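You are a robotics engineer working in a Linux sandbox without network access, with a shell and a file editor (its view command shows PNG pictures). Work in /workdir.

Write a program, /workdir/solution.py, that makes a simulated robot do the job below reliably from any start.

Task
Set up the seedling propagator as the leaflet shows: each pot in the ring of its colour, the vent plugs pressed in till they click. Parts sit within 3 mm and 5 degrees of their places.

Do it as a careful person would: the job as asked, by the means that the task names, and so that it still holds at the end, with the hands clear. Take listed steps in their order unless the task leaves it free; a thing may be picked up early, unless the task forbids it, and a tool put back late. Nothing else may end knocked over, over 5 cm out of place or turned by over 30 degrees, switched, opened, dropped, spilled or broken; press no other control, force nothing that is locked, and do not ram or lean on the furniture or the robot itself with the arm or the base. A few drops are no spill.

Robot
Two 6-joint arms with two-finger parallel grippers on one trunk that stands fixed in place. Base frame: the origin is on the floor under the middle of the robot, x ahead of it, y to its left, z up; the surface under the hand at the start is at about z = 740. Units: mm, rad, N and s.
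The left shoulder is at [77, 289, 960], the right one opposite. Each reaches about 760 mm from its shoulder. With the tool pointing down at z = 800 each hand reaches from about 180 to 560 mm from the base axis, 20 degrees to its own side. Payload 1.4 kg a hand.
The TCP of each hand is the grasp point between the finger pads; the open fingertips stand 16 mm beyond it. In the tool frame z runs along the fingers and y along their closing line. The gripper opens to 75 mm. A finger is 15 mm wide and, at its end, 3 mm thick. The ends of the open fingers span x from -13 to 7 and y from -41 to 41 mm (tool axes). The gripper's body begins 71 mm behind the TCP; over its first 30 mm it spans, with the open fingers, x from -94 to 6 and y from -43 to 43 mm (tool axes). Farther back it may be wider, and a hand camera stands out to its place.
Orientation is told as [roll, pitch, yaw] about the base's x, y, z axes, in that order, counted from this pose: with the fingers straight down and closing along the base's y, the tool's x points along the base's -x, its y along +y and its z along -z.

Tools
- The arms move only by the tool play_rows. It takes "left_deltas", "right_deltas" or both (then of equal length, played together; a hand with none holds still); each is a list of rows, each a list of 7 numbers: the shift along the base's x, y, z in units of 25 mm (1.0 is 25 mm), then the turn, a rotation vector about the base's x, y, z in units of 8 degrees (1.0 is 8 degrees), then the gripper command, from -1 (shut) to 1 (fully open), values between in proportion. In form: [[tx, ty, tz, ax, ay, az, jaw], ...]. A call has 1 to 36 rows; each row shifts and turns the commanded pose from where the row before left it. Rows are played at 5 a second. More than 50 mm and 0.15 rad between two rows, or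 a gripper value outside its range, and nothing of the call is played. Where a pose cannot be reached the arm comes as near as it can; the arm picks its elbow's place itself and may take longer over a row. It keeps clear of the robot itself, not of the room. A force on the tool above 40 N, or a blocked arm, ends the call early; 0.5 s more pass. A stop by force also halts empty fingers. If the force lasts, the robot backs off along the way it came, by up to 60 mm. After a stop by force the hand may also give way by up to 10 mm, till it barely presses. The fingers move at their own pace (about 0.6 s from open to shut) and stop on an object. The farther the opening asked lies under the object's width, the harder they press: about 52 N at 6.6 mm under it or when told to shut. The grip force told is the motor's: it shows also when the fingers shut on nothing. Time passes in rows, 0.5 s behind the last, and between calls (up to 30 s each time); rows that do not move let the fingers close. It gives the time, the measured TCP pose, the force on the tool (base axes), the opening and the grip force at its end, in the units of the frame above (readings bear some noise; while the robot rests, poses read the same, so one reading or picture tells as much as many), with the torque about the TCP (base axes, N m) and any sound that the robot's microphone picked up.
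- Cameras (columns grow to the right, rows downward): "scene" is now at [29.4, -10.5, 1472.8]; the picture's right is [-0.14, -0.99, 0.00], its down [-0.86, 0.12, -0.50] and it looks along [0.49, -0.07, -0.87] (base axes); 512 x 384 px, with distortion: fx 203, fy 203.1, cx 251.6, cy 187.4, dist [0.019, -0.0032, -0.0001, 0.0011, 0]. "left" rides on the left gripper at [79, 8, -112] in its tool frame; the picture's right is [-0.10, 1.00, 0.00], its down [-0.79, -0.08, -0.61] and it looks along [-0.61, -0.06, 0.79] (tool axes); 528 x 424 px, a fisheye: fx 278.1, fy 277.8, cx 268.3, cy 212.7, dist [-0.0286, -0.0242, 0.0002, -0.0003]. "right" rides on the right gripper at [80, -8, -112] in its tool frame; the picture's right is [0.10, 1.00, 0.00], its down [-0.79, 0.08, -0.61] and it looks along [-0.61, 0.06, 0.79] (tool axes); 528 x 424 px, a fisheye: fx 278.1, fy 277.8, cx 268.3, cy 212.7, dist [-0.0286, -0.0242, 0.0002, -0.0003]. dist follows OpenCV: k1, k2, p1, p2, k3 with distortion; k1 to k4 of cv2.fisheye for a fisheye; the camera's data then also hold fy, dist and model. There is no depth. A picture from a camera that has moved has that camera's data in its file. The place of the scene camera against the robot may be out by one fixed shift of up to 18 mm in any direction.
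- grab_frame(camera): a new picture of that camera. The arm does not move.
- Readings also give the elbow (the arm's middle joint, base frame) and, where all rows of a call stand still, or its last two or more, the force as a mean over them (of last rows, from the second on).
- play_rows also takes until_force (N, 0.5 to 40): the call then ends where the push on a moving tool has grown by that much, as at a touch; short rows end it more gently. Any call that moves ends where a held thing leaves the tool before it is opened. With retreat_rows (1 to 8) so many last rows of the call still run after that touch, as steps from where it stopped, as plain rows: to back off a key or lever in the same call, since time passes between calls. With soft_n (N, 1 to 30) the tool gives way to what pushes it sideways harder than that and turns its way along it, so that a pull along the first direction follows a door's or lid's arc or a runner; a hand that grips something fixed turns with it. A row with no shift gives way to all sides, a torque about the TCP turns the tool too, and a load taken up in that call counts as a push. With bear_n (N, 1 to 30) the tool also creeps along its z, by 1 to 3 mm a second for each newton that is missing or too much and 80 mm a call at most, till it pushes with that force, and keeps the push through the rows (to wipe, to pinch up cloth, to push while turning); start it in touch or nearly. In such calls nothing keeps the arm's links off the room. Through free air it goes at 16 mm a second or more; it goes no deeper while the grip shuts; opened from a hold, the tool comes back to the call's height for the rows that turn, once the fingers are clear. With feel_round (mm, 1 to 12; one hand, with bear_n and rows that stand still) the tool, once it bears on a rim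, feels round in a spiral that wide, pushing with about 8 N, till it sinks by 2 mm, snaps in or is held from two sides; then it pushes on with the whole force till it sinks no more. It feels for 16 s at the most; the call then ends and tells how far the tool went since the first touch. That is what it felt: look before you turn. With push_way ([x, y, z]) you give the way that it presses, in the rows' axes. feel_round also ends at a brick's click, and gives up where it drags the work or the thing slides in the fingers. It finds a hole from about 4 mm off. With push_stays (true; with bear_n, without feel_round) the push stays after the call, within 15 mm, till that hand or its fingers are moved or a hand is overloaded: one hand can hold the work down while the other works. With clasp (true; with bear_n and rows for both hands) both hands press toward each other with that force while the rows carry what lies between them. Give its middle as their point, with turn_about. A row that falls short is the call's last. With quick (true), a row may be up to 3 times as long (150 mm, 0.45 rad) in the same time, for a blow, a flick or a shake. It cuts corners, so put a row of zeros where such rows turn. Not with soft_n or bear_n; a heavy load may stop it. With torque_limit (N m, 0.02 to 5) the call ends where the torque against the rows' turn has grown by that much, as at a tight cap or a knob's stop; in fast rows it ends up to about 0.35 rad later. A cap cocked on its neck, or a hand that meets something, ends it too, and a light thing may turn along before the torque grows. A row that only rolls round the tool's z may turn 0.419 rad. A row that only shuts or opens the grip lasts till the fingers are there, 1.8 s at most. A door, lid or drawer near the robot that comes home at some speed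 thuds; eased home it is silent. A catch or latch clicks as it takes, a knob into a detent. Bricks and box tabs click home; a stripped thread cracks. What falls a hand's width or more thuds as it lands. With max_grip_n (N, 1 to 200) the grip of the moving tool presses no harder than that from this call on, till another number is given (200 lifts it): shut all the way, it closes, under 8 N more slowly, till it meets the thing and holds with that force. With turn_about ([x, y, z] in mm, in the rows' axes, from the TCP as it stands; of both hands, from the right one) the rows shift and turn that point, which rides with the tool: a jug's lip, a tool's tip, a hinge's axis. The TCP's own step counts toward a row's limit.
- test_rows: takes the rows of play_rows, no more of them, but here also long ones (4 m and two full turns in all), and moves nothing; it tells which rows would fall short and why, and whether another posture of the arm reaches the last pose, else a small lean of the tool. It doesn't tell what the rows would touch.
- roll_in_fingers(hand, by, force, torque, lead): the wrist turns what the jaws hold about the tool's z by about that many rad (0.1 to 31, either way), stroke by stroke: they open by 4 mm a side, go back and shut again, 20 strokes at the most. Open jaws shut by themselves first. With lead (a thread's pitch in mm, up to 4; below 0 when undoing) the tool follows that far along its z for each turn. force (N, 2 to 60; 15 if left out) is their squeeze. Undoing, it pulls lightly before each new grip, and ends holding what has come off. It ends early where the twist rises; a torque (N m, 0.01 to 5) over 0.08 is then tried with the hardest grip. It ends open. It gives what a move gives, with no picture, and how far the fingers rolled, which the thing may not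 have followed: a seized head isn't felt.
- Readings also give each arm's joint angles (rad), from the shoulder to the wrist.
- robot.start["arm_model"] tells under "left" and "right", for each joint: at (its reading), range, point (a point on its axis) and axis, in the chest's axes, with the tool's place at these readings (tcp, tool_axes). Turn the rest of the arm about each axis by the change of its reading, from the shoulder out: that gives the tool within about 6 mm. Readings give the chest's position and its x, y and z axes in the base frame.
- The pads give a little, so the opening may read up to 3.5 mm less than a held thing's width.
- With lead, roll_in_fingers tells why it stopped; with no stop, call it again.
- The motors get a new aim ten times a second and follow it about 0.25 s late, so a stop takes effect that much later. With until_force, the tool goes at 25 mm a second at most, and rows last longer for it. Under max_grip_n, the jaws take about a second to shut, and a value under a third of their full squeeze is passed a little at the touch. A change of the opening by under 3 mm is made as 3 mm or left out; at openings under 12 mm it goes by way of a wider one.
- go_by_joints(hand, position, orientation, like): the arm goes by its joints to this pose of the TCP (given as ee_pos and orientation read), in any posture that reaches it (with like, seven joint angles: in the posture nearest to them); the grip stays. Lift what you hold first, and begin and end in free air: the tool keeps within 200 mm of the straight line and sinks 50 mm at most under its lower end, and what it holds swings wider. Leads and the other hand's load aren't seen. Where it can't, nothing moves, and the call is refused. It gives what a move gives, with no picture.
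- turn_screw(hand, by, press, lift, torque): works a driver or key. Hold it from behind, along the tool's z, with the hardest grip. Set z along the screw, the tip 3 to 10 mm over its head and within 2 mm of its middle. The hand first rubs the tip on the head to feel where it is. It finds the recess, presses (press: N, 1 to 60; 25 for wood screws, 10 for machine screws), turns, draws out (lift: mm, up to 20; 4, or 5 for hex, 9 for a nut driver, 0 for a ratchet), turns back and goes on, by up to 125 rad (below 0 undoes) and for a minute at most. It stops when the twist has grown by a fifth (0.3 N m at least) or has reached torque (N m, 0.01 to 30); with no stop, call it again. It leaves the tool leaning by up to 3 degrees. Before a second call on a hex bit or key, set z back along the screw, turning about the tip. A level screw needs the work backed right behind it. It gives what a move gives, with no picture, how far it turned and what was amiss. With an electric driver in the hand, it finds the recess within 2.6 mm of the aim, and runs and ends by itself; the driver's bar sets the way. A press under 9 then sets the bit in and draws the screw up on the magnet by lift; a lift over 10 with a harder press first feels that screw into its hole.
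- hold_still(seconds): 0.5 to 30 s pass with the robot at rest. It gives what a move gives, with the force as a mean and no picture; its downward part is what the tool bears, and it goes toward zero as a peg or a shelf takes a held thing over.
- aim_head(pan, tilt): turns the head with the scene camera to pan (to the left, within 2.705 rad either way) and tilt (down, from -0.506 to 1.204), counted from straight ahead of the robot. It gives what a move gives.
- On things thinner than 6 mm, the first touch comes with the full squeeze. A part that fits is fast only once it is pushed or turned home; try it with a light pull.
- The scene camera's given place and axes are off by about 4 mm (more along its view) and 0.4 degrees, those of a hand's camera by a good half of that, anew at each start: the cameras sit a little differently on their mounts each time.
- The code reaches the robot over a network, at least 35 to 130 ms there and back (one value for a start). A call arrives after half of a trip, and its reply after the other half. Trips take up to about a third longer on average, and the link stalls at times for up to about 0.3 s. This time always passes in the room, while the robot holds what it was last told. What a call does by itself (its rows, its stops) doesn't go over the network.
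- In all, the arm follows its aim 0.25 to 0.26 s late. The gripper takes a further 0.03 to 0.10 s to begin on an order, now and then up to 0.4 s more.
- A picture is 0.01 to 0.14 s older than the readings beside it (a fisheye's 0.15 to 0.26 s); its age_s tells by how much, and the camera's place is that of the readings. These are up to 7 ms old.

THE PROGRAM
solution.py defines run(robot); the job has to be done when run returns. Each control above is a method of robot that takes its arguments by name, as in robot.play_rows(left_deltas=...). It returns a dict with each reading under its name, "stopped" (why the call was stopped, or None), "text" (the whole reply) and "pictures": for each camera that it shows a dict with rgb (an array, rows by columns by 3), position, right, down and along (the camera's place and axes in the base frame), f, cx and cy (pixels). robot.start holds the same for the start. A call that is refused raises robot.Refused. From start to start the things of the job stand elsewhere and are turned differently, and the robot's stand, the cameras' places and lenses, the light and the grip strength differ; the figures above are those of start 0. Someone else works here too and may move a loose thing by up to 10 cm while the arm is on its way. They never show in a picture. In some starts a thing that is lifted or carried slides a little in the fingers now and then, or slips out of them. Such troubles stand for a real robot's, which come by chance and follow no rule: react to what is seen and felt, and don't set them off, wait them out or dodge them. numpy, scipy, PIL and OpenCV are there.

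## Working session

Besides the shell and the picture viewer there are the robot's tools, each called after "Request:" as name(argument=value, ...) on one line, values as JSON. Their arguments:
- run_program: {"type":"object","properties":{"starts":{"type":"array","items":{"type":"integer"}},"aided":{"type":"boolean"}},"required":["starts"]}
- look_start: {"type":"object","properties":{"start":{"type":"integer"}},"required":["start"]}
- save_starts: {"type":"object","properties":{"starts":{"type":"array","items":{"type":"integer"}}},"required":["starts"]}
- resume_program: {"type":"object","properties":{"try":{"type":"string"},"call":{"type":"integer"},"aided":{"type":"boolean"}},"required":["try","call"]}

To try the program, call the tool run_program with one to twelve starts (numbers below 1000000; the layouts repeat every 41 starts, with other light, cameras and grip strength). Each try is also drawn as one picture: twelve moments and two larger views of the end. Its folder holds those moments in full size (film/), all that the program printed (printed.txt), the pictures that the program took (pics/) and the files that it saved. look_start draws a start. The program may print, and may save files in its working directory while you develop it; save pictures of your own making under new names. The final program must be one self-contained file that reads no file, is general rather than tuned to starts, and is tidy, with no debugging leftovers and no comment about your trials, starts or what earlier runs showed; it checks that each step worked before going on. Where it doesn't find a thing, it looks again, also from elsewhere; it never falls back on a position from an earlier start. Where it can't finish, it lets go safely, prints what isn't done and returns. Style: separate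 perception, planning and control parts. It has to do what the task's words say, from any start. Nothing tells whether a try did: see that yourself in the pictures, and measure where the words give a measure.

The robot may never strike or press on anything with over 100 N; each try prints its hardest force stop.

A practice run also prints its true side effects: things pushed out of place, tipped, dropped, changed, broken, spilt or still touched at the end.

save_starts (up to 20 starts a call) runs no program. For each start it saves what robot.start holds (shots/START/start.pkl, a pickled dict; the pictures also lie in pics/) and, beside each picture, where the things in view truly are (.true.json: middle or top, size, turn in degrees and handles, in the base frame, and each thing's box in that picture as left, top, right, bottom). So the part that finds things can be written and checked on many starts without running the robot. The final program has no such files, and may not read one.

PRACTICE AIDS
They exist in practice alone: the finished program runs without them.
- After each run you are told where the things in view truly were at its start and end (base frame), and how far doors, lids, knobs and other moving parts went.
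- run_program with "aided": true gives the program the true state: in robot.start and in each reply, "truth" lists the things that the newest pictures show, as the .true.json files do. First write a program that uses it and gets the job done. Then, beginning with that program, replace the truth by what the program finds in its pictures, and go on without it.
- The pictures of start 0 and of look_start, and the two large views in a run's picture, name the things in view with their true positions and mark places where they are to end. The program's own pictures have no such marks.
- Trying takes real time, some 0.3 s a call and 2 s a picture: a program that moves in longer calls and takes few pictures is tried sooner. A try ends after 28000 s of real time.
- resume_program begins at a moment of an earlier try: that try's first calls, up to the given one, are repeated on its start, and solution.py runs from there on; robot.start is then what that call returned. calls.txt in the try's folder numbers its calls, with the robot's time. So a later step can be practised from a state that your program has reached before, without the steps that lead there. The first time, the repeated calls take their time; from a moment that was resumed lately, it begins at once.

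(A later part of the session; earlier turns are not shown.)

```bash
cd /workdir && cat src/d_plan.py
```

```text
# ======================================================================================================================
# Planning
# ======================================================================================================================

HOVER = 45.0
APPROACH_GAP, RELEASE_GAP = 18, 10
TILTS = np.arange(-50, 61, 5) * DEG
RELAY_COST, TRAY_COST = 3.0, 4.0


class Seat:
    """Where a part goes: on which other part (None for the table), and from how high above it is guided in."""

    def __init__(self, parent, pose, depth=0.0):
        self.parent, self.pose, self.depth = parent, pose, depth

    @property
    def world(self):
        return self.parent.world @ self.pose if self.parent else self.pose

    def miss(self, thing):
        """The step (shift and turn, in the base's axes) from a part to the nearest pose in which it fits the seat."""
        own, seat = thing.world, self.world
        if thing.kind.is_round:
            return np.r_[seat[:3, 3] - own[:3, 3], turn_between(own[:3, 2], seat[:3, 2])]
        return min((step_between(own, seat @ other) for other in thing.kind.turns), key=lambda step: length(step[3:]))

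    def gap(self, thing):
        """How high the highest corner of a part's foot is above the seat."""
        return carry(inverse(self.world) @ thing.world, thing.kind.sole(0))[:, 2].max()


class Ground:
    """What stands around the kit: the leaning leaflets, and maybe low things anywhere beside the kit's own area."""
    CELL, CORNER, SHAPE = 2.0, np.array([-100, -900]), (560, 850)

    def __init__(self, things, leaflets):
        kit = np.zeros(self.SHAPE, np.uint8)
        self.draw(kit, self.cells(np.vstack([carry(thing.world, thing.kind.hull.vertices) for thing in things])), 1)
        self.outside = ndimage.distance_transform_edt(1 - kit) * self.CELL
        heights, places = 22.0 * (self.outside > 45), np.moveaxis(np.indices(self.SHAPE), 0, -1) * self.CELL + self.CORNER
        for leaflet in leaflets:
            behind, aside = np.moveaxis((places - leaflet[:2, 3]) @ leaflet[:2, :2], -1, 0)
            sheet = np.minimum((behind + 18) / np.tan(LEAFLET_LEAN), LEAFLET_HEIGHT)
            heights = np.maximum(heights, sheet * (np.abs(aside) < LEAFLET_HALF + 10))
        self.heights = np.float32(TABLE + heights)

    @classmethod
    def cells(cls, points):
        return np.clip(np.rint((points[..., :2] - cls.CORNER) / cls.CELL), 0, np.array(cls.SHAPE) - 1).astype(np.int32)

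    @staticmethod
    def draw(grid, cells, value):
        cv2.fillConvexPoly(grid, cv2.convexHull(cells[:, ::-1].copy()), value)


class Relief:
    """The heights of all that stands on the table, widened by several margins."""
    MARGINS, COSTS = (2, 5, 10, 18), (np.inf, 2.5, 0.6, 0.2)

    def __init__(self, ground, things):
        self.ground, heights = ground, np.zeros(ground.SHAPE, np.float32)
        pieces = [carry(thing.world, solid.vertices) for thing in things for solid in thing.kind.bulk]
        for piece in sorted(pieces, key=lambda piece: piece[:, 2].max()):
            ground.draw(heights, ground.cells(piece), piece[:, 2].max())
        disks = (length(np.moveaxis(np.mgrid[-9:10, -9:10], 0, -1)) * ground.CELL <= margin for margin in self.MARGINS)
        self.layers = np.stack([cv2.dilate(np.maximum(heights, ground.heights), np.uint8(disk)) for disk in disks], -1)

    def headroom(self, poses, points):
        """For each pose and margin, how far the lowest of the points that ride on the pose is above the relief."""
        world = points @ np.swapaxes(poses[..., :3, :3], -1, -2) + poses[..., None, :3, 3]
        cells = self.ground.cells(world)
        return (world[..., 2:] - self.layers[cells[..., 0], cells[..., 1]]).min(-2)

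    def crowding(self, poses, points):
        return np.where(self.headroom(poses, points) < 1.0, self.COSTS, 0).sum(-1)

    def free_spots(self, kind, room):
        """Poses within the kit's own area at which a part can stand with this much room around it."""
        places = np.array(list(itertools.product(range(220, 640, 20), range(-460, 400, 20))))
        yaws = [0] if kind.is_round else np.arange(0, 180, 15) * DEG
        poses = np.array([make_pose([*place, TABLE], about_z(yaw)) for place in places for yaw in yaws])
        points = kind.sole(room - self.MARGINS[2])
        cells = self.ground.cells(np.einsum("nij,kj->nki", poses[:, :3, :3], points) + poses[:, None, :3, 3])
        inside = self.ground.outside[cells[..., 0], cells[..., 1]].max(1) < room
        return poses[inside & (self.headroom(poses, points)[:, 2] > -1)]


@functools.lru_cache(maxsize=None)
def holds_of(kind):
    """All grips of a part at all tilts at which the hand is clear of the part itself, with the tool's poses."""
    holds = []
    for grip, tilt in itertools.product(kind.grips, TILTS):
        points = carry(grip.tool(tilt), hand_points(grip.opening(APPROACH_GAP)))
        if all(solid.distance(points).min() > 2 for solid in kind.bulk):
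            holds.append((grip, grip.tool(tilt)))
    return [grip for grip, _ in holds], np.array([tool for _, tool in holds])


def strain(eye, tools, fine):
    """What poses of the tool cost: little where the arm is at ease and the camera looks down at the work."""
    joints, raised = eye.joints_for(tools), eye.joints_for(make_pose(HOVER * UP) @ tools)
    margin = np.minimum(eye.arm.margin(joints), eye.arm.margin(raised) + 0.03)
    camera = (tools[..., :3, :3] @ unit(eye.camera.pose[:3, 3]))[..., 2]
    slant = np.arccos(np.clip(camera, -1, 1)) / DEG
    cost = 2.5 * ramp(margin, 0.4, 0.05) ** 2 + 0.15 * (joints[..., 4] - np.pi / 2) ** 2 + 0.04 * joints[..., 5] ** 2
    cost += (1.0 if fine else 0.3) * ((slant - 45) / 21) ** 2 * (1 + ramp(slant, 60, 85))
    return np.where(margin > 0.05, cost, np.inf)


def hold_costs(eye, kind, poses, holds, fine):
    """For poses of a part and holds on it: the tool's poses for each of the part's turns, and their strain."""
    tools = (poses[..., None, :, :] @ kind.turns)[..., None, :, :, :] @ holds[:, None]
    level = np.abs(tools[..., 2, 1]) < 0.15
    return tools, np.where(level, strain(eye, tools, fine), np.inf)


def best_tools(eye, kind, pose, grips, holds, relief, gap, fine):
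    """For each hold on a part at one pose: the cost and the tool's pose at the best of the part's turns."""
    tools, costs = hold_costs(eye, kind, pose, holds, fine)
    for grip, tool, cost in zip(grips, tools, costs):
        able = np.isfinite(cost)
        cost[able] += relief.crowding(tool[able], hand_points(grip.opening(gap)))
    return costs.min(1), tools[np.arange(len(holds)), costs.argmin(1)]


class Move:
    """A plan to carry a part to a seat: by which arm and grip, and where the tool takes it (in the part's frame)."""

    def __init__(self, cost=np.inf, eye=None, grip=None, hold=None, seat=None):
        self.cost, self.eye, self.grip, self.hold, self.seat = cost, eye, grip, hold, seat


class Planner:
    """Chooses arms, grips, free spots and paths for the scene as it is known now."""

    def __init__(self, scene, eyes, leaflets):
        self.scene, self.eyes, self.ground = scene, eyes, Ground(scene.things, leaflets)

    def relief(self, without=None):
        return Relief(self.ground, [thing for thing in self.scene.things if without not in thing.lineage()])

    def _ends(self, kind, pose, relief, gap, fine):
        """The costs and tool poses at one end of a move, for each arm and hold."""
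        found = [best_tools(eye, kind, pose, *holds_of(kind), relief, gap, fine) for eye in self.eyes]
        return np.array([costs for costs, _ in found]), np.array([tools for _, tools in found])

    def _move(self, thing, costs, tools, seat):
        arm, k = np.unravel_index(np.argmin(costs), costs.shape)
        return Move(costs[arm, k], self.eyes[arm], holds_of(thing.kind)[0][k], inverse(thing.world) @ tools[arm, k], seat)

    def _strains(self, kind, poses, fine):
        """The least strain for each pose of a part, each arm and each hold."""
        return np.stack([hold_costs(eye, kind, poses, holds_of(kind)[1], fine)[1].min(-1) for eye in self.eyes], -2)

    def move(self, thing, seat, relay_cost=RELAY_COST):
        """The next move toward a seat: straight there, or to a free spot from which the part is taken anew."""
        kind, relief = thing.kind, self.relief(thing)
        taking, tools = self._ends(kind, thing.world, relief, APPROACH_GAP, False)
        seating = self._ends(kind, seat.world, relief, RELEASE_GAP, True)[0]
        best = self._move(thing, taking + seating, tools, seat)
        if best.cost <= taking.min() + seating.min() + relay_cost:
            return best
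        spots = relief.free_spots(kind, 30)
        strains = np.concatenate([self._strains(kind, some, False) for some in np.array_split(spots, len(spots) // 50 + 1)])
        ways = 0.002 * length(spots[:, :3, 3] - thing.world[:3, 3])
        for k in np.argsort((taking + strains).min((1, 2)) + (strains + seating).min((1, 2)) + ways)[:12]:
            between = self._ends(kind, spots[k], relief, APPROACH_GAP, False)[0]
            rest = (between + seating).min() + relay_cost + ways[k]
            move = self._move(thing, taking + between + rest, tools, Seat(None, spots[k]))
            best = move if move.cost < best.cost else best
        return best

    def tray_move(self, tray, seats):
        """A move of the empty tray to a spot that the arms reach much better, or None if it is well where it is."""
        relief = self.relief(tray)
        spots = np.concatenate([[tray.world], relief.free_spots(tray.kind, 26)])
        totals = np.zeros(len(spots))
        for thing, seat in seats:
            taking = np.minimum(self._ends(thing.kind, thing.world, self.relief(thing), APPROACH_GAP, False)[0], 30)
            poses = np.array_split(spots @ seat, len(spots) // 50 + 1)
            seating = np.minimum(np.concatenate([self._strains(thing.kind, some, True) for some in poses]), 30)
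            totals += np.minimum((taking + seating).min((1, 2)), taking.min() + seating.min((1, 2)) + RELAY_COST + 0.5)
        totals += 0.01 * length(spots[:, :3, 3] - spots[0, :3, 3])
        taking, tools = self._ends(tray.kind, tray.world, relief, APPROACH_GAP, False)
        best = Move(totals[0])
        self.totals = totals  # dbg
        for k in np.argsort(totals)[:40]:
            setting = self._ends(tray.kind, spots[k], relief, APPROACH_GAP, False)[0]
            move = self._move(tray, taking + setting + totals[k] + TRAY_COST, tools, Seat(None, spots[k]))
            best = move if move.cost < best.cost else best
        return best if best.seat else None

    def seating(self, eye, thing, grip, seat):
        """The tool's pose that puts a held part on its seat, or None."""
        hold = inverse(thing.world) @ eye.tool.world
        costs, tools = best_tools(eye, thing.kind, seat.world, [grip], hold[None], self.relief(thing), RELEASE_GAP, True)
        return tools[0] if np.isfinite(costs[0]) else None

    def path(self, eye, start, goal, opening, held=None):
        """Legs of joint waypoints from start to goal: up, across as low as is safe, and down."""
        relief, points = self.relief(held), hand_points(round(opening))
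        if held:
            points = np.vstack([points, carry(inverse(eye.tool.world) @ held.world, held.kind.sole(0))])
        ends, tries = [eye.tool_at(start), eye.tool_at(goal)], []
        for height in np.arange(min(end[2, 3] for end in ends), 1060, 12):
            rises = [max(height - end[2, 3], 0) for end in ends]
            up, down = (eye.arm.within(eye.joints_for(np.array([shifted(end, z * UP) for z in np.linspace(0, rise, 8)])))
                        for end, rise in zip(ends, rises))
            across = np.linspace(up[-1], down[-1], 40)
            room = relief.headroom(np.array([eye.tool_at(joints) for joints in across]), points)[:, -1].min()
            tries.append((min(room, 22), -height, [up, across, down[::-1]]))
            if room > 22:
                break
        return max(tries, key=lambda entry: entry[:2])[2]
```

```bash
cd /workdir && cat src/e_control.py; cat tmp/dbg.py tmp/show.py tmp/dev.py
```

```text
# ======================================================================================================================
# Control
# ======================================================================================================================

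PARK = (230, 430, 1000, 0, 0)
# Poses of the left hand (mirrored for the right) for looking over the table: x, y, z, tilt and yaw in degrees.
SURVEY = [(430, 400, 970, 10, 0), (500, 250, 970, 15, 0), (400, 160, 970, 10, -10), (230, 120, 980, 0, -10), PARK]


class Unfinished(Exception):
    """A step of the job cannot be done."""


class Hand:
    """Moves one arm and its gripper. Friction makes each joint stop short of its command, by a lag that is learnt."""
    BAND = np.array([0.005, 0.017, 0.007, 0.007, 0.009, 0.009])

    def __init__(self, robot, side, belief):
        self.robot, self.side, self.arm = robot, side, Arm(side)
        mount = inverse(self._read_pose(robot.start)) @ camera_pose(robot.start["pictures"][side])
        self.eye = Eye(self.arm, mount, belief)
        self._read(robot.start)
        self._restart()
        self.jaw, self.held, self.parked = 75.0, None, False

    @property
    def tool(self):
        return self.eye.tool.world

    def _read_pose(self, reply):
        axes = Rotation.from_euler("xyz", reply[self.side + "_orientation"]).as_matrix() @ FINGERS_DOWN
        return make_pose(reply[self.side + "_ee_pos"], axes)

    def _read(self, reply):
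        self.joints = self.arm.inverse(self._read_pose(reply))
        self.opening, self.force = reply[self.side + "_opening"], np.array(reply[self.side + "_contact_force"])
        self.text = reply.get("text", "")
        self.eye.posture.read(self.joints)

    def _restart(self):
        self.command, self.lags = self.joints, np.array([self.BAND, -self.BAND])

    def play(self, commands, rests=1, **options):
        """Plays commands for the joints, one a row; tells whether all of them were played."""
        rows, last = [], self.arm.forward(self.command)
        for pose in map(self.arm.forward, commands):
            step = step_between(last, pose)
            parts = int(max(length(step[:3]) / 48, length(step[3:]) / 0.14)) + 1
            rows, last = rows + [[*step[:3] / 25 / parts, *step[3:] / (8 * DEG) / parts]] * parts, pose
        rows = [[*map(float, row), self.jaw / 37.5 - 1] for row in rows + [[0] * 6] * rests]
        self.parked = False
        for first in range(0, len(rows), 36):
            reply = self.robot.play_rows(**{self.side + "_deltas": rows[first:first + 36]}, **options)
            self._read(reply)
            DBG.played(self, commands, reply)  # dbg
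            if reply["stopped"]:
                self._restart()
                return False
        self.command = commands[-1] if len(commands) else self.command
        return True

    def follow(self, waypoints, learn=True):
        """Takes the joints through waypoints, with each command ahead of its joint by the lag."""
        commands, command, last, ways = [], self.command, self.joints, np.zeros(6)
        for joints in waypoints:
            moving = np.abs(joints - last) > 0.0004
            ways = np.where(moving, np.sign(joints - last), ways)
            command = np.where(moving, joints + np.where(ways > 0, *self.lags), command)
            commands.append(np.clip(command, *self.arm.LIMITS.T + [[0.005], [-0.005]]))
            last = np.where(moving, joints, last)
        done = self.play(commands)
        if done and learn:
            seen = self.command - self.joints
            if np.abs(seen).max() > 0.09:
                self._restart()
            else:
                self.lags += 0.8 * (seen - self.lags) * [ways > 0, ways < 0]
        return done

    def travel(self, legs):
        """Follows legs of waypoints, each with a gentle start and end."""
        waypoints = []
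        for leg in (leg for leg in legs if np.abs(leg[-1] - leg[0]).max() > 0.002):
            poses = [self.arm.forward(joints) for joints in leg]
            steps = np.array([step_between(*pair) for pair in zip(poses, poses[1:])])
            times = np.r_[0, np.cumsum(np.maximum(length(steps[:, :3]) / 28, length(steps[:, 3:]) / 0.085) + 1e-6)]
            marks = times[-1] * (1 - np.cos(np.linspace(0, np.pi, int(times[-1]) + 5)[1:])) / 2
            waypoints += list(np.array([np.interp(marks, times, column) for column in leg.T]).T)
        return self.follow(waypoints)

    def go_high(self, x, y, z, tilt, yaw):
        """Goes straight to a pose high above the table, given as for the left hand."""
        axes = about_z(self.arm.sign * yaw * DEG) @ about_y(-tilt * DEG) @ FINGERS_DOWN
        self.travel([np.linspace(self.joints, self.arm.inverse(make_pose([x, self.arm.sign * y, z], axes)), 20)])

    def steer(self, point, step, spare_shoulder=False, learn=True):
        """Shifts a point that rides with the tool, and turns the tool about it.

        The shoulder's joint sticks and then jumps, so small steps are left to the others, at the cost of a slight lean.
        """
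        if length(step[:3]) > 7 and not spare_shoulder or length(step[3:]) > 0.05:
            pivot, count = make_pose(point), int(max(length(step[:3]) / 9, length(step[3:]) / 0.04)) + 2
            tools = [nudged(pivot, step * k / count) @ inverse(pivot) @ self.tool for k in range(1, count + 1)]
            return self.follow(self.arm.within(self.eye.joints_for(np.array(tools))), learn)
        weights = np.array([1, 1, 1, 25, 25, 60])
        slopes = self.arm.jacobian(self.joints + self.eye.posture.offsets, point) * weights[:, None]
        change = np.linalg.solve(slopes.T @ slopes + 4 * np.eye(6), slopes.T @ (step * weights))
        if spare_shoulder or abs(change[1]) < 0.006:
            slopes[:, 1] = 0
            change = np.linalg.solve(slopes.T @ slopes + 4 * np.eye(6), slopes.T @ (step * weights))
        return self.follow([self.joints + change / 2, self.joints + change], learn)

    def settle(self, frame, miss, tolerance, tries=5):
        """Steers a frame that rides with the tool until its miss, as the readings give it, is within the tolerance."""
        for _ in range(tries):
            step = miss()
            if length(step * [1, 1, 0.4, 14, 14, 50]) < tolerance:
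                return True
            self.steer(frame.world[:3, 3], step)
        return False

    def rise(self, height):
        return self.steer(self.tool[:3, 3], np.r_[height * UP, 0, 0, 0])

    def set_jaw(self, opening, **options):
        self.jaw = float(opening)
        self.play([], rests=2, **options)

    def shoot(self):
        reply = self.robot.grab_frame(camera=self.side)
        DBG.shot(self, reply)  # dbg
        return Shot(self.eye, reply["pictures"][self.side], self.opening)


class Job:
    """The steps of the leaflet, each of them checked in a picture before the next begins."""

    def __init__(self, robot):
        self.robot, self.scene, self.planner = robot, Scene(), None
        self.hands = [Hand(robot, side, self.scene.belief) for side in ("left", "right")]
        self.tray, self.rack, self.dome = (Thing(make()) for make in (make_tray, make_rack, make_dome))
        self.tube, self.float, plug = Thing(make_tube()), Thing(make_float()), make_plug()
        self.pots, self.plugs = {colour: Thing(make_pot(colour)) for colour in RINGS}, [Thing(plug), Thing(plug)]
        self.vents = [Seat(self.dome, make_pose([x, 0, ROOF - STUB]), STUB) for x in VENTS]
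        self.seats = {self.rack: Seat(self.tray, make_pose(TRAY_FLOOR * UP), LEDGE - TRAY_FLOOR),
                      self.tube: Seat(self.rack, np.eye(4), 24), self.float: Seat(self.tube, np.eye(4), 44),
                      **{pot: Seat(self.rack, make_pose([*RINGS[colour], 0]), 24) for colour, pot in self.pots.items()},
                      self.dome: Seat(self.tray, make_pose(LEDGE * UP), 10), **dict(zip(self.plugs, self.vents))}
        self.to_do = list(self.seats)

    def run(self):
        self.survey()
        self.bring_tray_in_reach()
        while self.to_do:
            self.fit(self.to_do[0], self.seats[self.to_do[0]])
            self.to_do.pop(0)

    # Looking

    def survey(self):
        for hand in self.hands:
            hand.go_high(*PARK)
        self.robot.aim_head(pan=0.0, tilt=0.85)
        leaflets = find_leaflets(self.robot.grab_frame(camera="scene")["pictures"]["scene"])
        coloured = [pot for colour, pot in self.pots.items() if colour != "white"]
        things = [self.tray, self.rack, self.dome, *coloured, self.float, *self.plugs, self.pots["white"], self.tube]
        shots = []
        for hand in self.hands:
            for pose in SURVEY:
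                hand.go_high(*pose)
                shots.append(hand.shoot())
                self.scene.calibrate(shots[-1])
            hand.parked = True
        self.scene.survey(things, shots)
        for hand in self.hands:
            hand.eye.move_to(hand.joints)
        DBG.scene(self, "survey")  # dbg
        missing = [thing.kind.name for thing in things if thing not in self.scene.things]
        if missing:
            raise Unfinished("not found: " + ", ".join(missing))
        self.planner = Planner(self.scene, [hand.eye for hand in self.hands], leaflets)

    def look(self, hand, *doubted):
        """Takes a picture and updates the scene; the doubted things may have been shifted a little."""
        for thing in doubted:
            self.scene.belief.loosen(thing, spread(2.5, 0, 0, 0 if thing.kind.is_round else 1.5))
        tracks = self.scene.observe(hand.shoot())
        DBG.tracks(self, hand, tracks)  # dbg
        return tracks

    # Moving about

    def go_over(self, hand, tool):
        """Takes a hand to a pose over the table, with the other one out of the way."""
        for other in self.hands:
            if other is not hand:
                self.park(other)
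        goal = hand.arm.within(hand.eye.joints_for(tool))
        return hand.travel(self.planner.path(hand.eye, hand.joints, goal, hand.jaw, hand.held))

    def park(self, hand):
        if not hand.parked:
            hand.rise(max(910 - hand.tool[2, 3], 0))
            hand.go_high(*PARK)
            hand.parked = True

    # Taking and putting

    def take(self, hand, thing, move):
        """Grips a thing and lifts it; tells whether it is in the hand."""
        grip, opening = move.grip, move.grip.opening(APPROACH_GAP)

        def miss(height):
            return step_between(hand.tool, shifted(thing.world @ move.hold, height * UP))

        above = grip.depth + 8
        hand.set_jaw(opening)
        self.go_over(hand, shifted(thing.world @ move.hold, HOVER * UP))
        if not self.look(hand, thing)[thing].good:
            return False
        for height, tolerance in ((above, 2.5), (0, 1.5)):
            hand.settle(hand.eye.tool, lambda: miss(height), tolerance)
            self.look(hand)
        hand.settle(hand.eye.tool, lambda: miss(0), 0.9)
        DBG.note("grasp miss", miss(0))  # dbg
        hand.set_jaw(0, max_grip_n=grip.squeeze)
        DBG.note("closed", hand.opening, grip.width)  # dbg
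        if not -5 < hand.opening - grip.width < 3:
            hand.set_jaw(opening)
            hand.rise(HOVER)
            return False
        self.scene.attach(thing, hand.eye.tool, IN_HAND, squeezed(thing, move.hold, hand.tool))
        hand.held = thing
        self.look(hand)
        hand.rise(25)
        self.scene.belief.loosen(thing, SLIDING)
        return self.look(hand)[thing].good

    def put(self, hand, thing, grip, seat):
        """Sets a held thing on its seat and lets go of it."""
        tool = self.planner.seating(hand.eye, thing, grip, seat)
        self.go_over(hand, shifted(tool, (seat.depth + 28) * UP))
        self.scene.belief.loosen(thing, SLIDING)
        self.look(hand, *(seat.parent.lineage()[-1:] if seat.parent else []))

        def miss(height):
            return seat.miss(thing) + np.r_[height * UP, 0, 0, 0]

        for _ in range(4):
            hand.settle(thing, lambda: miss(seat.depth + 12), 2)
            self.look(hand)
            for _ in range(3):
                hand.settle(thing, lambda: miss(seat.depth + 3.5), 0.6)
                self.look(hand)
                DBG.note("align", miss(seat.depth + 3.5))  # dbg
                if length(miss(0)[:2]) < 0.7:
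                    break
            hand.steer(thing.world[:3, 3], miss(max(seat.depth - 2.5, -1)), spare_shoulder=True, learn=False)
            DBG.note("entered", miss(seat.depth), hand.force)  # dbg
            hand.steer(thing.world[:3, 3], miss(max(seat.depth - 7, -1)), learn=False)
            self.scene.belief.loosen(thing, SLIDING)
            self.look(hand)
            DBG.note("deeper", miss(seat.depth), hand.force)  # dbg
            if seat.depth < 8 or seat.gap(thing) < seat.depth - 2.5:
                break
        if thing in self.plugs:
            self.press(hand, thing, seat)
        else:
            for _ in range(8):
                gap = -seat.miss(thing)[2]
                if gap < 0.5:
                    break
                hand.steer(thing.world[:3, 3], miss(max(gap - 10, -1.5)), learn=False)
                DBG.note("down", miss(0), hand.force)  # dbg
        self.look(hand)
        self.scene.attach(thing, seat.parent, spread(1, 1, 1, 0 if thing.kind.is_round else 1))
        hand.held = None
        hand.set_jaw(grip.opening(RELEASE_GAP), max_grip_n=200)
        hand.rise(grip.depth + 14)
        self.look(hand)
        DBG.note("released", seat.miss(thing))  # dbg
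        DBG.scene(self, "put", thing)  # dbg

    def press(self, hand, thing, seat):
        """Pushes a plug straight down, harder and harder, by leading each joint as far as its share of the load asks."""
        start, lead = hand.command, hand.arm.jacobian(hand.joints, thing.world[:3, 3])[2] / -hand.arm.STIFFNESS
        for force in range(4, 33, 4):
            hand.play([start + lead * (force - 2), start + lead * force])
            DBG.note("press", force, seat.miss(thing), hand.force, hand.opening, "click" in hand.text)  # dbg
            if "click" in hand.text:
                DBG.note(hand.text)  # dbg
                break
        hand.play([start + lead * force * k / 3 for k in (2, 1, 0)])

    def carry_out(self, thing, move):
        hand = next(hand for hand in self.hands if hand.eye is move.eye)
        DBG.move(thing, move)  # dbg
        if not self.take(hand, thing, move):
            raise Unfinished("could not take the " + thing.kind.name)
        self.put(hand, thing, move.grip, move.seat)

    # The steps

    def bring_tray_in_reach(self):
        poses = {self.tray: np.eye(4)}
        for thing, seat in self.seats.items():
            poses[thing] = poses[seat.parent] @ seat.pose
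        move = self.planner.tray_move(self.tray, [(thing, poses[thing]) for thing in self.seats])
        if move:
            self.carry_out(self.tray, move)

    def fit(self, thing, seat):
        for _ in range(4):
            move = self.planner.move(thing, seat)
            if not np.isfinite(move.cost):
                break
            self.carry_out(thing, move)
            if move.seat is seat:
                return
        raise Unfinished("could not fit the " + thing.kind.name)


def run(robot):
    job = Job(robot)
    try:
        job.run()
    except Unfinished as reason:
        print(f"Stopped: {reason}. Not done: {', '.join(thing.kind.name for thing in job.to_do)}.")
    for hand in job.hands:
        job.park(hand)


import pickle, time, traceback
np.set_printoptions(precision=1, suppress=True, linewidth=200)
NAMES = {'green water tray': 'tray', 'grey pot rack': 'rack', 'clear dome': 'dome', 'black gauge tube': 'tube', 'orange float': 'float', 'red vent plug': 'plug', **{c + ' seedling pot': c + ' pot' for c in RINGS}}
class Dbg:
    def __init__(s): s.log = []; s.truth = []; s.t = 0; s.n = 0; s.focus = None; s.out = open('dbg.txt', 'w'); s.moves = 0
    def fmt(s, a):
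        if isinstance(a, np.ndarray) and a.shape == (6,): return str(a[:3].round(1)) + str((a[3:] / DEG).round(1))
        return str(round(a, 2) if isinstance(a, float) else a)
    def note(s, *a): print(f'{s.t:6.1f}', *map(s.fmt, a), file=s.out, flush=True)
    def played(s, hand, commands, r):
        s.t = r['time']; s.moves += 1
        s.log.append(('play', hand.side, np.array(commands), hand.joints, hand.lags.copy(), hand.force, hand.opening, s.t))
        if r['stopped']: s.note('STOPPED', r['stopped'])
        extra = [l for l in r['text'].splitlines() if not l.startswith(('time', 'left_', 'right_', 'chest', 'head'))]
        if any(w in r['text'] for w in ('sound', 'click', 'thud', 'heard')): s.note('TEXT', extra, {k: v for k, v in r.items() if not k.startswith(('left', 'right', 'chest', 'head', 'text', 'truth', 'pictures'))})
    def shot(s, hand, r):
        s.truth = r.get('truth') or []; s.n += 1; s.pic = r['pictures'][hand.side]
        s.log.append(('shot', hand.side, s.n, hand.joints, hand.opening, {k: v for k, v in s.pic.items() if k != 'rgb'}, s.truth, s.t))
    def err(s, th):
        T = [t for t in s.truth if NAMES.get(t['name']) == th.kind.name]
        if not T: return ''
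        c = carry(th.world, [0, 0, th.kind.height / 2]); t = min(T, key=lambda t: length(c - t['centre']))
        return f"e{(c - t['centre']).round(1)}" + ('' if th.kind.is_round else f"y{((heading(th.world) / DEG - t['yaw']) + 90) % 180 - 90:.1f}") + f"t{lean(th.world) / DEG:.1f}/{t['tilt']}"
    def tracks(s, job, hand, tracks):
        s.log.append(('fit', hand.side, s.n, hand.eye.camera.world, hand.tool, [(t.kind.name, t.world, k.count, k.match, k.fill, k.seen) for t, k in tracks.items()]))
        f = [t for t in (s.focus or []) if t in tracks]
        bad = [f'{t.kind.name}:{k.match:.2f}' for t, k in tracks.items() if t not in f and not k.good and k.in_view > 0.7]
        s.note(f'  #{s.n} m{s.moves}', *[f'{t.kind.name} {tracks[t].count}/{tracks[t].match:.2f} {s.err(t)}' for t in f], *(['BAD'] + bad if bad else [])); s.moves = 0
    def scene(s, job, tag, thing=None):
        if thing is None: s.note(tag, *[f'{t.kind.name}{t.world[:2, 3].round()}' for t in job.scene.things])
        s.save()
    def move(s, thing, m):
        s.focus = [thing] + (m.seat.parent.lineage()[:1] if m.seat.parent else [])
        s.note('MOVE', thing.kind.name, m.eye.arm.side, 'w', m.grip.width, 'tilt', round(np.degrees(np.arcsin(-m.hold[2, 0]))), 'cost', float(m.cost), 'to', m.seat.world[:3, 3].round(), 'cpu', round(time.process_time()))
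    def save(s): pickle.dump(s.log, open('log.pkl', 'wb'))
DBG = Dbg()
_run = run
def run(robot):
    try: _run(robot)
    except Exception: DBG.note(traceback.format_exc()); print(traceback.format_exc()[-600:])
    DBG.note('END cpu', round(time.process_time()), 'pics', DBG.n); DBG.save()
# usage: show.py rundir scale cols n[:name[:half]] ...   overlays of fitted models on the n-th shot (name prefixed by ! = no dots)
exec(open('/workdir/tmp/dev.py').read())
KINDS={k.name:k for k in [make_tray(),make_rack(),make_dome(),*map(make_pot,RINGS),make_float(),make_plug(),make_tube()]}
def load(d):
    L=pickle.load(open(d+'/log.pkl','rb')); files=[f for f in sorted(glob.glob(d+'/pics/*.png'),key=lambda f:int(os.path.basename(f).split('_')[0])) if 'scene' not in f and not os.path.basename(f).startswith('000')]
    S={e[2]:dict(side=e[1],joints=e[3],opening=e[4],pic=e[5],truth=e[6],t=e[7]) for e in L if e[0]=='shot'}
    for n,f in zip(sorted(S),files): S[n]['file']=f
    for e in L:
        if e[0]=='fit': S[e[2]].update(cam=e[3],tool=e[4],things=e[5])
    return S
def view_of(s):
    p=dict(s['pic']); p['rgb']=cv2.imread(s['file'])[...,::-1]; return View(p,s.get('cam',cam_of(p)))
if __name__=='__main__':
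    d=sys.argv[1]; S=load(d if '/' in d else 'runs/'+d); sc=float(sys.argv[2]); ims=[]
    for a in sys.argv[4:]:
        a=a.split(':'); s=S[int(a[0])]; v=view_of(s); uv=[]; box=None; plain=len(a)>1 and a[1].startswith('!')
        for name,T,c,m,f,_ in s.get('things',[]):
            P=KINDS[name].edges(carry(inverse(T),s['cam'][:3,3]),0.02)[0]; px=v.pixels(carry(inverse(s['cam'])@T,P))
            if c and not plain: uv.append((px,(0,0,255) if m>0.42 else (255,0,255)))
            if len(a)>1 and name.startswith(a[1].strip('!')) and c:
                ctr=v.pixels(carry(inverse(s['cam'])@T,KINDS[name].hull.centre)); h=float(a[2]) if len(a)>2 else 150
                if box is None or c>cbest: box=(ctr[0]-h,ctr[1]-h*0.8,ctr[0]+h,ctr[1]+h*0.8); cbest=c
        k=sc*150/(float(a[2]) if len(a)>2 else 150) if box else sc
        im=dots(v.rgb,uv,k,box); cv2.putText(im,a[0],(4,16),0,0.55,(0,255,255),2); ims.append(im)
    mont(ims,int(sys.argv[3]))
import os,glob,pickle,json,sys,time
for _f in sorted(glob.glob('/workdir/src/[a-z]_*.py')): exec(compile(open(_f).read(),_f,'exec'))
sys.path.insert(0,'/workdir/tmp'); from mont import mont
np.set_printoptions(precision=2,suppress=True,linewidth=170)
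LAY=pickle.load(open('/workdir/tmp/layouts.pkl','rb'))
NAMES={'green water tray':'tray','grey pot rack':'rack','clear dome':'dome','black gauge tube':'tube','orange float':'float','red vent plug':'plug',**{c+' seedling pot':c+' pot' for c in RINGS}}
def truth(s): return [(NAMES[t['name']],make_pose([*t['centre'][:2],740],about_z(t['yaw']*DEG))) for t in LAY[s%41] if t['name'] in NAMES]
def cam_of(p): return make_pose(p['position'],turn(turn_vector(np.array([p['right'],p['down'],p['along']],float).T)))
def tool_of(r,s): return make_pose(r[s+'_ee_pos'],Rotation.from_euler('xyz',r[s+'_orientation']).as_matrix()@FINGERS_DOWN)
def dots(rgb,uvs,scale=2,box=None):
    im=cv2.resize(rgb.astype(np.uint8)[...,::-1],None,fx=scale,fy=scale,interpolation=cv2.INTER_CUBIC)
    for uv,col in uvs:
        for u in uv:
            if np.all(np.abs(u)<2000): cv2.circle(im,tuple(np.round(((u+0.5)*scale-0.5)*16).astype(int)),10,col,-1,cv2.LINE_AA,4)
    if box is not None: im=im[max(0,int(box[1]*scale)):int(box[3]*scale),max(0,int(box[0]*scale)):int(box[2]*scale)]
    return im
```

```bash
cd /workdir && ls runs runs/012_start11 && cat runs/012_start11/dbg.txt | cut -c1-190
```

```text
runs:
002_start1
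004_start3
005_start3
006_start3
007_start3
007_start44
008_start3
009_start3
010_start0
010_start12
010_start15
010_start17
010_start26
010_start5
011_start11
011_start24
011_start3
012_start11
012_start24
012_start3
013_start24

runs/012_start11:
calls.txt
dbg.txt
film
film.png
log.pkl
pics
printed.txt
solution.py
  41.5 survey tray[358. -49.] rack[ 523. -301.] dome[411. 205.] yellow pot[ 231. -156.] blue pot[ 238. -249.] orange pot[498.  -8.] float[272. 115.] plug[219.  75.] plug[226. 300.] white pot
  41.5 MOVE rack right w 7 tilt 15 cost 0.12 to [358. -49. 743.] cpu 45
  77.4   #11 m14 rack 511/1.00 e[ 5.2 -0.2 -0.1]y0.7t0.0/0 tray 0/0.00 e[2.1 1.3 0.2]y0.3t0.0/0
  80.3   #12 m2 rack 524/1.00 e[ 4.8 -0.  -0.1]y0.8t0.0/0 tray 0/0.00 e[2.1 1.3 0.2]y0.3t0.0/0
  82.2   #13 m1 rack 596/1.00 e[ 4.8 -0.1 -0.1]y0.8t0.0/0 tray 0/0.00 e[2.1 1.3 0.2]y0.3t0.0/0
  88.3 grasp miss [-0.   0.7  1.9][0.1 0.  0.1]
  89.5 closed 7.4 7
  89.5   #14 m6 rack 616/0.98 e[ 4.9 -1.2  0.7]y-0.2t0.1/0 tray 0/0.00 e[2.1 1.3 0.2]y0.3t0.0/0
  91.3   #15 m1 rack 616/0.98 e[ 4.2 -1.5  1.5]y0.8t1.0/1 tray 0/0.00 e[2.1 1.3 0.2]y0.3t0.0/0
  97.5   #16 m1 rack 616/0.99 e[0.6 0.3 0.8]y0.3t0.4/0 tray 16/0.82 e[1.5 1.6 0.3]y0.0t0.0/0
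  99.3   #17 m1 rack 616/1.00 e[1.2 0.6 0.3]y0.3t0.5/0 tray 13/0.87 e[1.7 1.6 0.3]y0.1t0.0/0
 105.5   #18 m5 rack 616/1.00 e[0.4 0.3 0.7]y0.1t0.6/0 tray 11/1.00 e[2.  1.7 0.3]y0.2t0.0/0
 105.5 align [2.8 1.5 1.4][ 0.4 -0.3  0.1]
 108.3   #19 m2 rack 615/0.98 e[0.8 0.2 1. ]y0.5t0.3/0 tray 9/0.80 e[2.  1.7 0.3]y0.2t0.0/0
 108.3 align [ 0.2 -0.4 -0.9][ 0.2 -0.  -0.2]
 109.9 entered [-1.5 -1.5  0.2][-0.4  0.6  0.1] [ 0.1 -0.5  0.3]
 111.0   #20 m2 rack 615/1.00 e[ 1.7  1.  -2. ]y0.1t0.5/0 tray 55/0.58 e[1.9 0.9 0.3]y-0.2t0.1/0
 111.0 deeper [-0.9 -3.2  8.7][-0.3  0.4 -0.4] [-0.4 -0.1  0. ]
 112.8 down [-0.3 -2.4 -4.6][-0.3  0.2 -0.2] [ 0.1  0.4 -0.7]
 113.9 down [-0.5 -2.1 -2.8][-0.2  0.1 -0.2] [0.4 0.5 0.5]
 115.1 down [-0.5 -2.4 -2.5][-0.3  0.  -0.2] [-0.7 -0.4  0.2]
 116.2 down [-0.5 -2.6 -2.2][-0.5  0.1 -0.2] [ 0.7 -0.2  2.1]
 117.4 down [-0.5 -3.  -1.9][-0.6  0.1 -0.2] [0.2 0.6 2.1]
 118.6 down [-0.7 -2.9 -1.7][-0.7  0.1 -0.2] [0.  0.  2.1]
 119.8 down [-0.6 -3.1 -1.7][-0.7  0.1 -0.2] [ 0.  -0.1  1.8]
 120.9 down [-0.6 -3.2 -1.5][-0.7  0.1 -0.2] [-0.3  0.5  1.1]
 120.9   #21 m8 rack 615/1.00 e[ 1.8  1.8 -2.3]y-0.1t0.8/1 tray 242/0.70 e[2.1 1.  0.4]y-0.1t0.0/0
 124.2   #22 m2 rack 526/1.00 e[ 1.   1.7 -1.8]y-0.0t1.4/1 tray 299/0.67 e[2.1 1.  0.4]y-0.1t0.0/0
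 124.2 released [-1.  -3.3 -0.8][-1.5  0.2 -0.1]
 124.2 MOVE tube left w 22 tilt 10 cost 0.22 to [359. -46. 744.] cpu 48
 137.3   #23 m4 tube 60/1.00 e[-1.6  2.7 -0. ]t0.0/0 rack 180/0.70 e[ 1.2  1.1 -1.8]y0.1t1.3/1
 141.6   #24 m3 tube 69/0.70 e[-1.7  2.9 -0. ]t0.0/0 rack 172/0.66 e[ 1.3  1.  -1.7]y0.1t1.2/1 BAD plug:0.21
 143.6   #25 m1 tube 76/0.06 e[-1.7  2.9 -0. ]t0.0/0 rack 142/0.61 e[ 1.4  1.  -1.6]y0.1t1.2/1 BAD plug:0.00 plug:0.03
 143.6 grasp miss [-0.1  0.6 -0.4][-0.1 -0.2 -0. ]
 145.5 closed 21.1 22
 145.5   #26 m1 tube 55/0.06 e[-1.5  2.7 -0. ]t0.1/0 rack 139/0.60 e[ 1.4  0.9 -1.6]y0.1t1.2/1 BAD plug:0.00 plug:0.05
 147.5   #27 m1 tube 52/0.75 e[-1.6  3.2  0.4]t0.8/0 rack 172/0.66 e[ 1.5  0.9 -1.6]y0.1t1.2/1 BAD plug:0.18
 153.6   #28 m1 tube 53/0.98 e[ 0.8  0.9 -0.5]t0.9/2 rack 484/1.00 e[ 0.4  0.7 -1.6]y0.1t1.2/1
 155.6   #29 m1 tube 53/0.70 e[ 0.9  0.  -0.4]t1.2/2 rack 502/0.99 e[ 0.3  0.8 -1.6]y0.1t1.2/1
 162.0   #30 m5 tube 54/0.60 e[ 1.1  0.6 -0.2]t1.3/2 rack 509/0.99 e[ 0.2  0.9 -1.7]y0.1t1.2/1
 162.0 align [1.2 0.2 0. ][-0.2 -0.3 -0. ]
 163.5   #31 m1 tube 54/0.54 e[ 1.3  0.5 -0.3]t1.3/2 rack 508/0.98 e[ 0.2  0.9 -1.7]y0.1t1.2/1
 163.5 align [1.  0.4 0.1][-0.2 -0.3 -0. ]
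 168.7   #32 m4 tube 54/0.61 e[ 0.6  1.  -0.2]t1.4/2 rack 509/0.99 e[ 0.2  1.  -1.7]y0.1t1.2/1
 168.7 align [ 0.8 -0.2  0.9][-0.3 -0.5 -0. ]
 170.2 entered [-0.2  1.3  1.6][ 0.1 -0.1 -0. ] [ 1.  -1.7 -0.6]
 171.4   #33 m2 tube 36/0.86 e[ 1.2  0.5 -0.4]t1.0/1 rack 516/0.98 e[ 0.4  0.9 -1.8]y0.1t1.2/1
 171.4 deeper [-1.1  1.6  4.7][0.5 0.5 0. ] [ 0.6 -1.9  1.7]
 173.2 down [ -1.    1.2 -18. ][0.5 0.4 0. ] [-1.7  1.   5. ]
 174.6 down [ -1.2   1.2 -17.8][0.5 0.4 0. ] [0.5 1.1 7.1]
 175.9 down [ -0.2   2.1 -18.2][0.5 0.4 0. ] [-0.8  0.5  5. ]
 177.3 down [ -1.    1.5 -18.2][0.5 0.4 0. ] [-0.1  1.   5.1]
 178.7 down [ -1.2   1.3 -18.2][0.5 0.4 0. ] [ 0.  -1.   5.7]
 180.1 down [ -1.2   1.4 -18.2][0.5 0.4 0. ] [-1.  -0.9  5.4]
 181.4 down [ -1.2   1.5 -18.2][0.5 0.4 0. ] [0.7 0.2 5.1]
 182.8 down [ -1.2   1.5 -18.2][0.5 0.4 0. ] [-0.6  0.6  5.7]
 182.8   #34 m8 tube 36/0.89 e[ 1.1  0.4 -0.3]t1.1/1 rack 517/0.98 e[ 0.4  0.7 -1.8]y0.1t1.2/1
 186.6   #35 m2 tube 50/0.47 e[-0.   0.5 18.9]t1.7/0 rack 489/0.99 e[ 0.6  0.5 -1.8]y0.1t1.2/1
 186.6 released [ -0.8   1.1 -18.7][0.1 1.1 0. ]
 186.6 MOVE float left w 12 tilt 10 cost 0.0 to [359. -48. 763.] cpu 53
 192.6   #36 m2 float 49/0.98 e[ 0.3  1.  -0. ]t0.0/0 tube 0/0.00 e[ 0.4  1.  18.9]t1.7/0 BAD dome:0.03
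 194.7   #37 m1 float 57/1.00 e[ 0.4  1.  -0. ]t0.0/0 tube 0/0.00 e[ 0.6  1.  19. ]t1.7/0 BAD dome:0.03
 196.5   #38 m1 float 67/1.00 e[ 0.3  1.  -0. ]t0.0/0 tube 0/0.00 e[ 0.5  1.1 18.9]t1.7/0 BAD dome:0.03
 200.4 grasp miss [-0.3  0.5 -0. ][-0.1 -0.2  0. ]
 202.0 closed 10.9 12
 202.0   #39 m4 float 48/0.99 e[-0.   1.9  0.1]t1.0/1 tube 0/0.00 e[ 0.7  1.1 18.9]t1.7/0 BAD dome:0.04
 203.9   #40 m1 float 49/1.00 e[-0.2  1.7 -0.5]t1.0/1 tube 0/0.00 e[ 1.1  0.8 18.9]t1.7/0 BAD dome:0.04
 207.9   #41 m1 float 49/0.90 e[0.3 1.3 0.6]t2.3/2 tube 33/0.32 e[ 0.   0.4 18.9]t1.7/0
 212.2   #42 m2 float 49/0.87 e[ 0.6  1.5 -0.1]t2.0/2 tube 23/0.41 e[-0.1  0.3 18.9]t1.7/0
 220.4   #43 m5 float 49/0.88 e[-0.1  1.4  0.3]t1.7/2 tube 22/0.48 e[ 0.1  0.1 18.7]t1.5/0
 220.4 align [ 0.8  0.5 -1.1][-0.1  0.2  0. ]
 222.1   #44 m1 float 49/0.88 e[0.1 1.3 0.8]t1.7/2 tube 22/0.40 e[ 0.2  0.1 18.7]t1.5/0
 222.1 align [ 0.7  0.6 -0.6][-0.   0.2  0. ]
 226.0   #45 m3 float 49/0.88 e[0.2 1.6 0.8]t1.4/2 tube 21/0.46 e[ 0.2  0.1 18.7]t1.6/0
 226.0 align [-0.3  0.4 -0.5][0.3 0.1 0. ]
 227.7 entered [-1.2  2.8 -0. ][0.4 0.3 0. ] [-0.2 -0.6  0.1]
 228.8   #46 m2 float 38/0.88 e[-0.4  1.5  1.3]t1.8/2 tube 23/0.45 e[ 0.3 -0.  18.6]t1.5/0
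 228.8 deeper [-1.9  1.6  5.3][0.6 0.7 0. ] [0.3 0.  0.6]
 230.7 down [ -2.7   3.  -32.5][0.7 0.6 0. ] [-1.  -1.1  1.3]
 232.1 down [ -2.9   3.8 -26.4][0.7 0.4 0. ] [-0.8  0.9  1.7]
 233.4 down [ -3.4   5.2 -25.8][0.9 0.7 0. ] [ 0.4 -1.7  6.2]
 234.8 down [ -4.5   4.5 -25.6][1.  0.9 0. ] [-0.6 -0.6  6.1]
 236.2 down [ -3.3   6.4 -26. ][1.3 0.8 0. ] [ 0.7 -0.5  5.7]
 238.0 down [ -5.2   5.3 -26.1][1.2 1.1 0. ] [ 0.  -0.7  4.9]
 239.5 down [ -3.3   6.9 -25.8][1.3 1.  0. ] [0.2 1.3 5. ]
 241.4 down [ -5.1   5.4 -26. ][1.2 1.1 0. ] [-0.3 -1.3  6.9]
 241.4   #47 m8 float 32/0.98 e[0.3 0.7 0.9]t2.2/2 tube 27/0.45 e[ 0.9  0.  18.5]t1.4/5
 244.8   #48 m2 float 40/0.30 e[ 31.2 -26.5  35.9]t2.2/113 tube 25/0.35 e[ 1.9 -2.1 18.5]t1.5/0
 244.8 released [ -5.3   4.9 -26.5][1.4 1.3 0. ]
 244.8 MOVE yellow pot right w 42 tilt 10 cost 0.01 to [340.  11. 745.] cpu 58
 259.2   #49 m4 yellow pot 84/0.95 e[ 0.8 -0.9  1. ]t0.0/0 rack 194/0.82 e[ 1.3  0.7 -1.7]y0.0t1.2/1
 261.2   #50 m1 yellow pot 94/0.94 e[ 0.7 -0.8  1. ]t0.0/0 rack 135/0.76 e[ 1.2  0.7 -1.7]y0.0t1.2/1
 263.2   #51 m1 yellow pot 105/0.90 e[ 0.6 -0.8  1. ]t0.0/0 rack 69/0.88 e[ 1.2  0.6 -1.7]y-0.0t1.2/1
 263.2 grasp miss [ 0.1 -0.4 -0.7][-0.1 -0.3 -0.2]
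 265.3 closed 40.6 42
 265.3   #52 m1 yellow pot 92/0.91 e[ 1.4 -1.1  1.2]t0.7/0 rack 38/1.00 e[ 1.1  0.5 -1.7]y0.0t1.2/1
 267.2   #53 m1 yellow pot 88/0.94 e[ 1.1 -1.2  1.6]t1.0/1 rack 62/0.66 e[ 1.2  0.4 -1.7]y0.0t1.2/1
 275.2   #54 m1 yellow pot 85/0.90 e[ 1.3 -0.7 -0.1]t1.1/1 rack 370/0.99 e[ 1.7  0.3 -1.8]y0.3t1.2/1 BAD dome:0.06 float:0.23
 277.1   #55 m1 yellow pot 86/0.88 e[ 1.6 -0.4  0.1]t1.0/1 rack 379/0.99 e[ 1.8  0.3 -1.8]y0.2t1.3/1 BAD dome:0.02 float:0.25 tube:0.32
 283.5   #56 m5 yellow pot 85/0.85 e[ 1.3  0.5 -0.3]t1.2/1 rack 391/1.00 e[ 1.6  0.7 -1.8]y0.3t1.3/1 BAD dome:0.03 float:0.13
 283.5 align [-0.9  0.1  2.2][ 0.  -0.2 -0. ]
 289.9   #57 m5 yellow pot 86/0.85 e[0.8 0.5 0.1]t1.2/1 rack 389/1.00 e[ 1.7  0.9 -1.8]y0.3t1.3/1 BAD dome:0.01 float:0.16
 289.9 align [-0.4  1.4 -0.2][ 0.1 -0.  -0. ]
 293.7   #58 m3 yellow pot 86/0.83 e[1.5 0.5 0.1]t1.4/1 rack 387/1.00 e[ 1.9  1.1 -1.8]y0.3t1.3/1 BAD dome:0.02 float:0.20
 293.7 align [-1.   0.3 -0.2][-0.1  0.   0. ]
 295.4 entered [-0.2  0.7  1.4][-0.2  0.4  0. ] [ 1.1  1.3 -0.2]
 296.5   #59 m2 yellow pot 68/0.89 e[ 1.7  0.2 -0.4]t1.1/1 rack 398/0.96 e[ 1.8  1.  -1.8]y0.4t1.3/1 BAD dome:0.02 float:0.16
 296.5 deeper [-0.7  1.1  7.8][0.8 0.8 0. ] [-1.2 -1.1  0.7]
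 298.4 down [-0.2  2.2 -5.6][0.8 0.3 0. ] [-0.4 -0.6  0.7]
 299.6 down [0.1 1.6 2.6][0.4 0.3 0. ] [0.1 1.1 1.2]
 299.6   #60 m2 yellow pot 57/0.81 e[1.2 0.5 0.3]t1.0/1 rack 412/0.95 e[ 1.7  0.9 -1.8]y0.3t1.3/1 BAD dome:0.02 float:0.13
 302.9   #61 m2 yellow pot 57/0.75 e[1.5 0.5 0.9]t0.5/0 rack 375/0.95 e[ 1.6  0.9 -1.8]y0.3t1.3/1 BAD dome:0.03 float:0.09
 302.9 released [1.2 0.9 1.5][ 1.  -0.7 -0. ]
 302.9 MOVE white pot right w 42 tilt 10 cost 0.01 to [394.   4. 745.] cpu 64
 313.9   #62 m3 white pot 84/0.96 e[ 2.  -0.9  1. ]t0.0/0 rack 171/0.89 e[ 1.2  0.8 -1.8]y0.2t1.3/1 BAD float:0.00
 315.9   #63 m1 white pot 95/0.90 e[ 1.9 -0.9  1.1]t0.0/0 rack 158/0.92 e[ 1.2  0.5 -1.8]y0.2t1.3/1 BAD float:0.00
 317.9   #64 m1 white pot 105/0.87 e[ 1.9 -1.   1.1]t0.0/0 rack 140/0.84 e[ 1.2  0.5 -1.8]y0.2t1.3/1
 322.9 grasp miss [0.8 0.2 0.7][ 0.1 -0.4  0.1]
 324.9 closed 40.6 42
 324.9   #65 m5 white pot 84/0.92 e[ 2.  -1.5  1. ]t0.4/0 rack 137/0.86 e[ 1.2  0.6 -1.8]y0.2t1.3/1
 326.8   #66 m1 white pot 84/0.88 e[ 2.2 -0.5  1.1]t0.6/0 rack 151/0.91 e[ 1.1  0.4 -1.8]y0.2t1.3/1
 334.2   #67 m1 white pot 84/0.86 e[-0.   0.6  0.6]t1.3/1 rack 308/0.99 e[ 0.7  0.5 -1.8]y0.4t1.4/1 BAD dome:0.01 float:0.00 tube:0.28
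 336.2   #68 m1 white pot 84/0.83 e[0.6 0.7 0.2]t1.4/1 rack 319/1.00 e[ 0.8  0.6 -1.8]y0.4t1.4/1 BAD dome:0.01 float:0.00 tube:0.27
 338.2   #69 m1 white pot 84/0.73 e[-0.   0.1  0. ]t1.2/1 rack 335/0.99 e[ 0.8  0.6 -1.8]y0.4t1.4/1 BAD dome:0.02 float:0.00 tube:0.15
 338.2 align [-0.1  0.3  0. ][ 0.2 -0.   0. ]
 339.8 entered [1.5 3.3 7.4][ 0.3 -0.2 -0. ] [-1.5 -1.   0.1]
 340.9   #70 m2 white pot 63/0.75 e[ 0.6  1.  -0.3]t1.2/1 rack 340/0.99 e[ 0.8  0.6 -1.8]y0.4t1.4/1 BAD dome:0.02 float:0.00 tube:0.32
 340.9 deeper [3.1 1.7 7.8][ 0.7 -1.2 -0. ] [-1.1 -1.3 -0.6]
 342.8 down [ 0.2  0.2 -6.7][ 0.1 -0.  -0. ] [-0.5 -0.3  0.2]
 344.0 down [ 0.2 -0.6  1.7][-0.  -0.1 -0. ] [ 0.8 -0.1  3. ]
 344.0   #71 m2 white pot 49/0.88 e[-0.   0.5 -0.1]t1.5/2 rack 332/0.99 e[ 0.8  0.7 -1.8]y0.4t1.4/1 BAD dome:0.03 float:0.00 tube:0.29
 347.5   #72 m2 white pot 64/0.64 e[0.8 0.3 1.1]t0.4/0 rack 331/0.99 e[ 1.3  0.8 -1.8]y0.4t1.4/1 BAD dome:0.02 float:0.00 tube:0.20
 347.5 released [-0.4 -0.3  1.5][1.  0.1 0. ]
 347.5 MOVE blue pot right w 42 tilt 10 cost 0.27 to [ 325. -100.  743.] cpu 69
 354.3   #73 m2 blue pot 71/0.76 e[ 2.7 -1.5 -0.2]t0.0/0 rack 111/0.86 e[ 1.5  0.6 -1.8]y0.5t1.4/1 BAD dome:0.02
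 358.6   #74 m5 blue pot 71/0.73 e[ 2.9 -1.6 -0.2]t0.0/0 rack 108/0.90 e[ 1.5  0.6 -1.8]y0.5t1.4/1 BAD dome:0.02
 363.0   #75 m5 blue pot 71/0.73 e[ 2.8 -1.6 -0.2]t0.0/0 rack 108/0.87 e[ 1.5  0.5 -1.8]y0.5t1.4/1 BAD dome:0.02
 367.1 grasp miss [ -0.2  -1.1 -88. ][-0.3  0.3 -0.2]
 370.3 closed 0.0 42
 377.9 END cpu 70 pics 75
```

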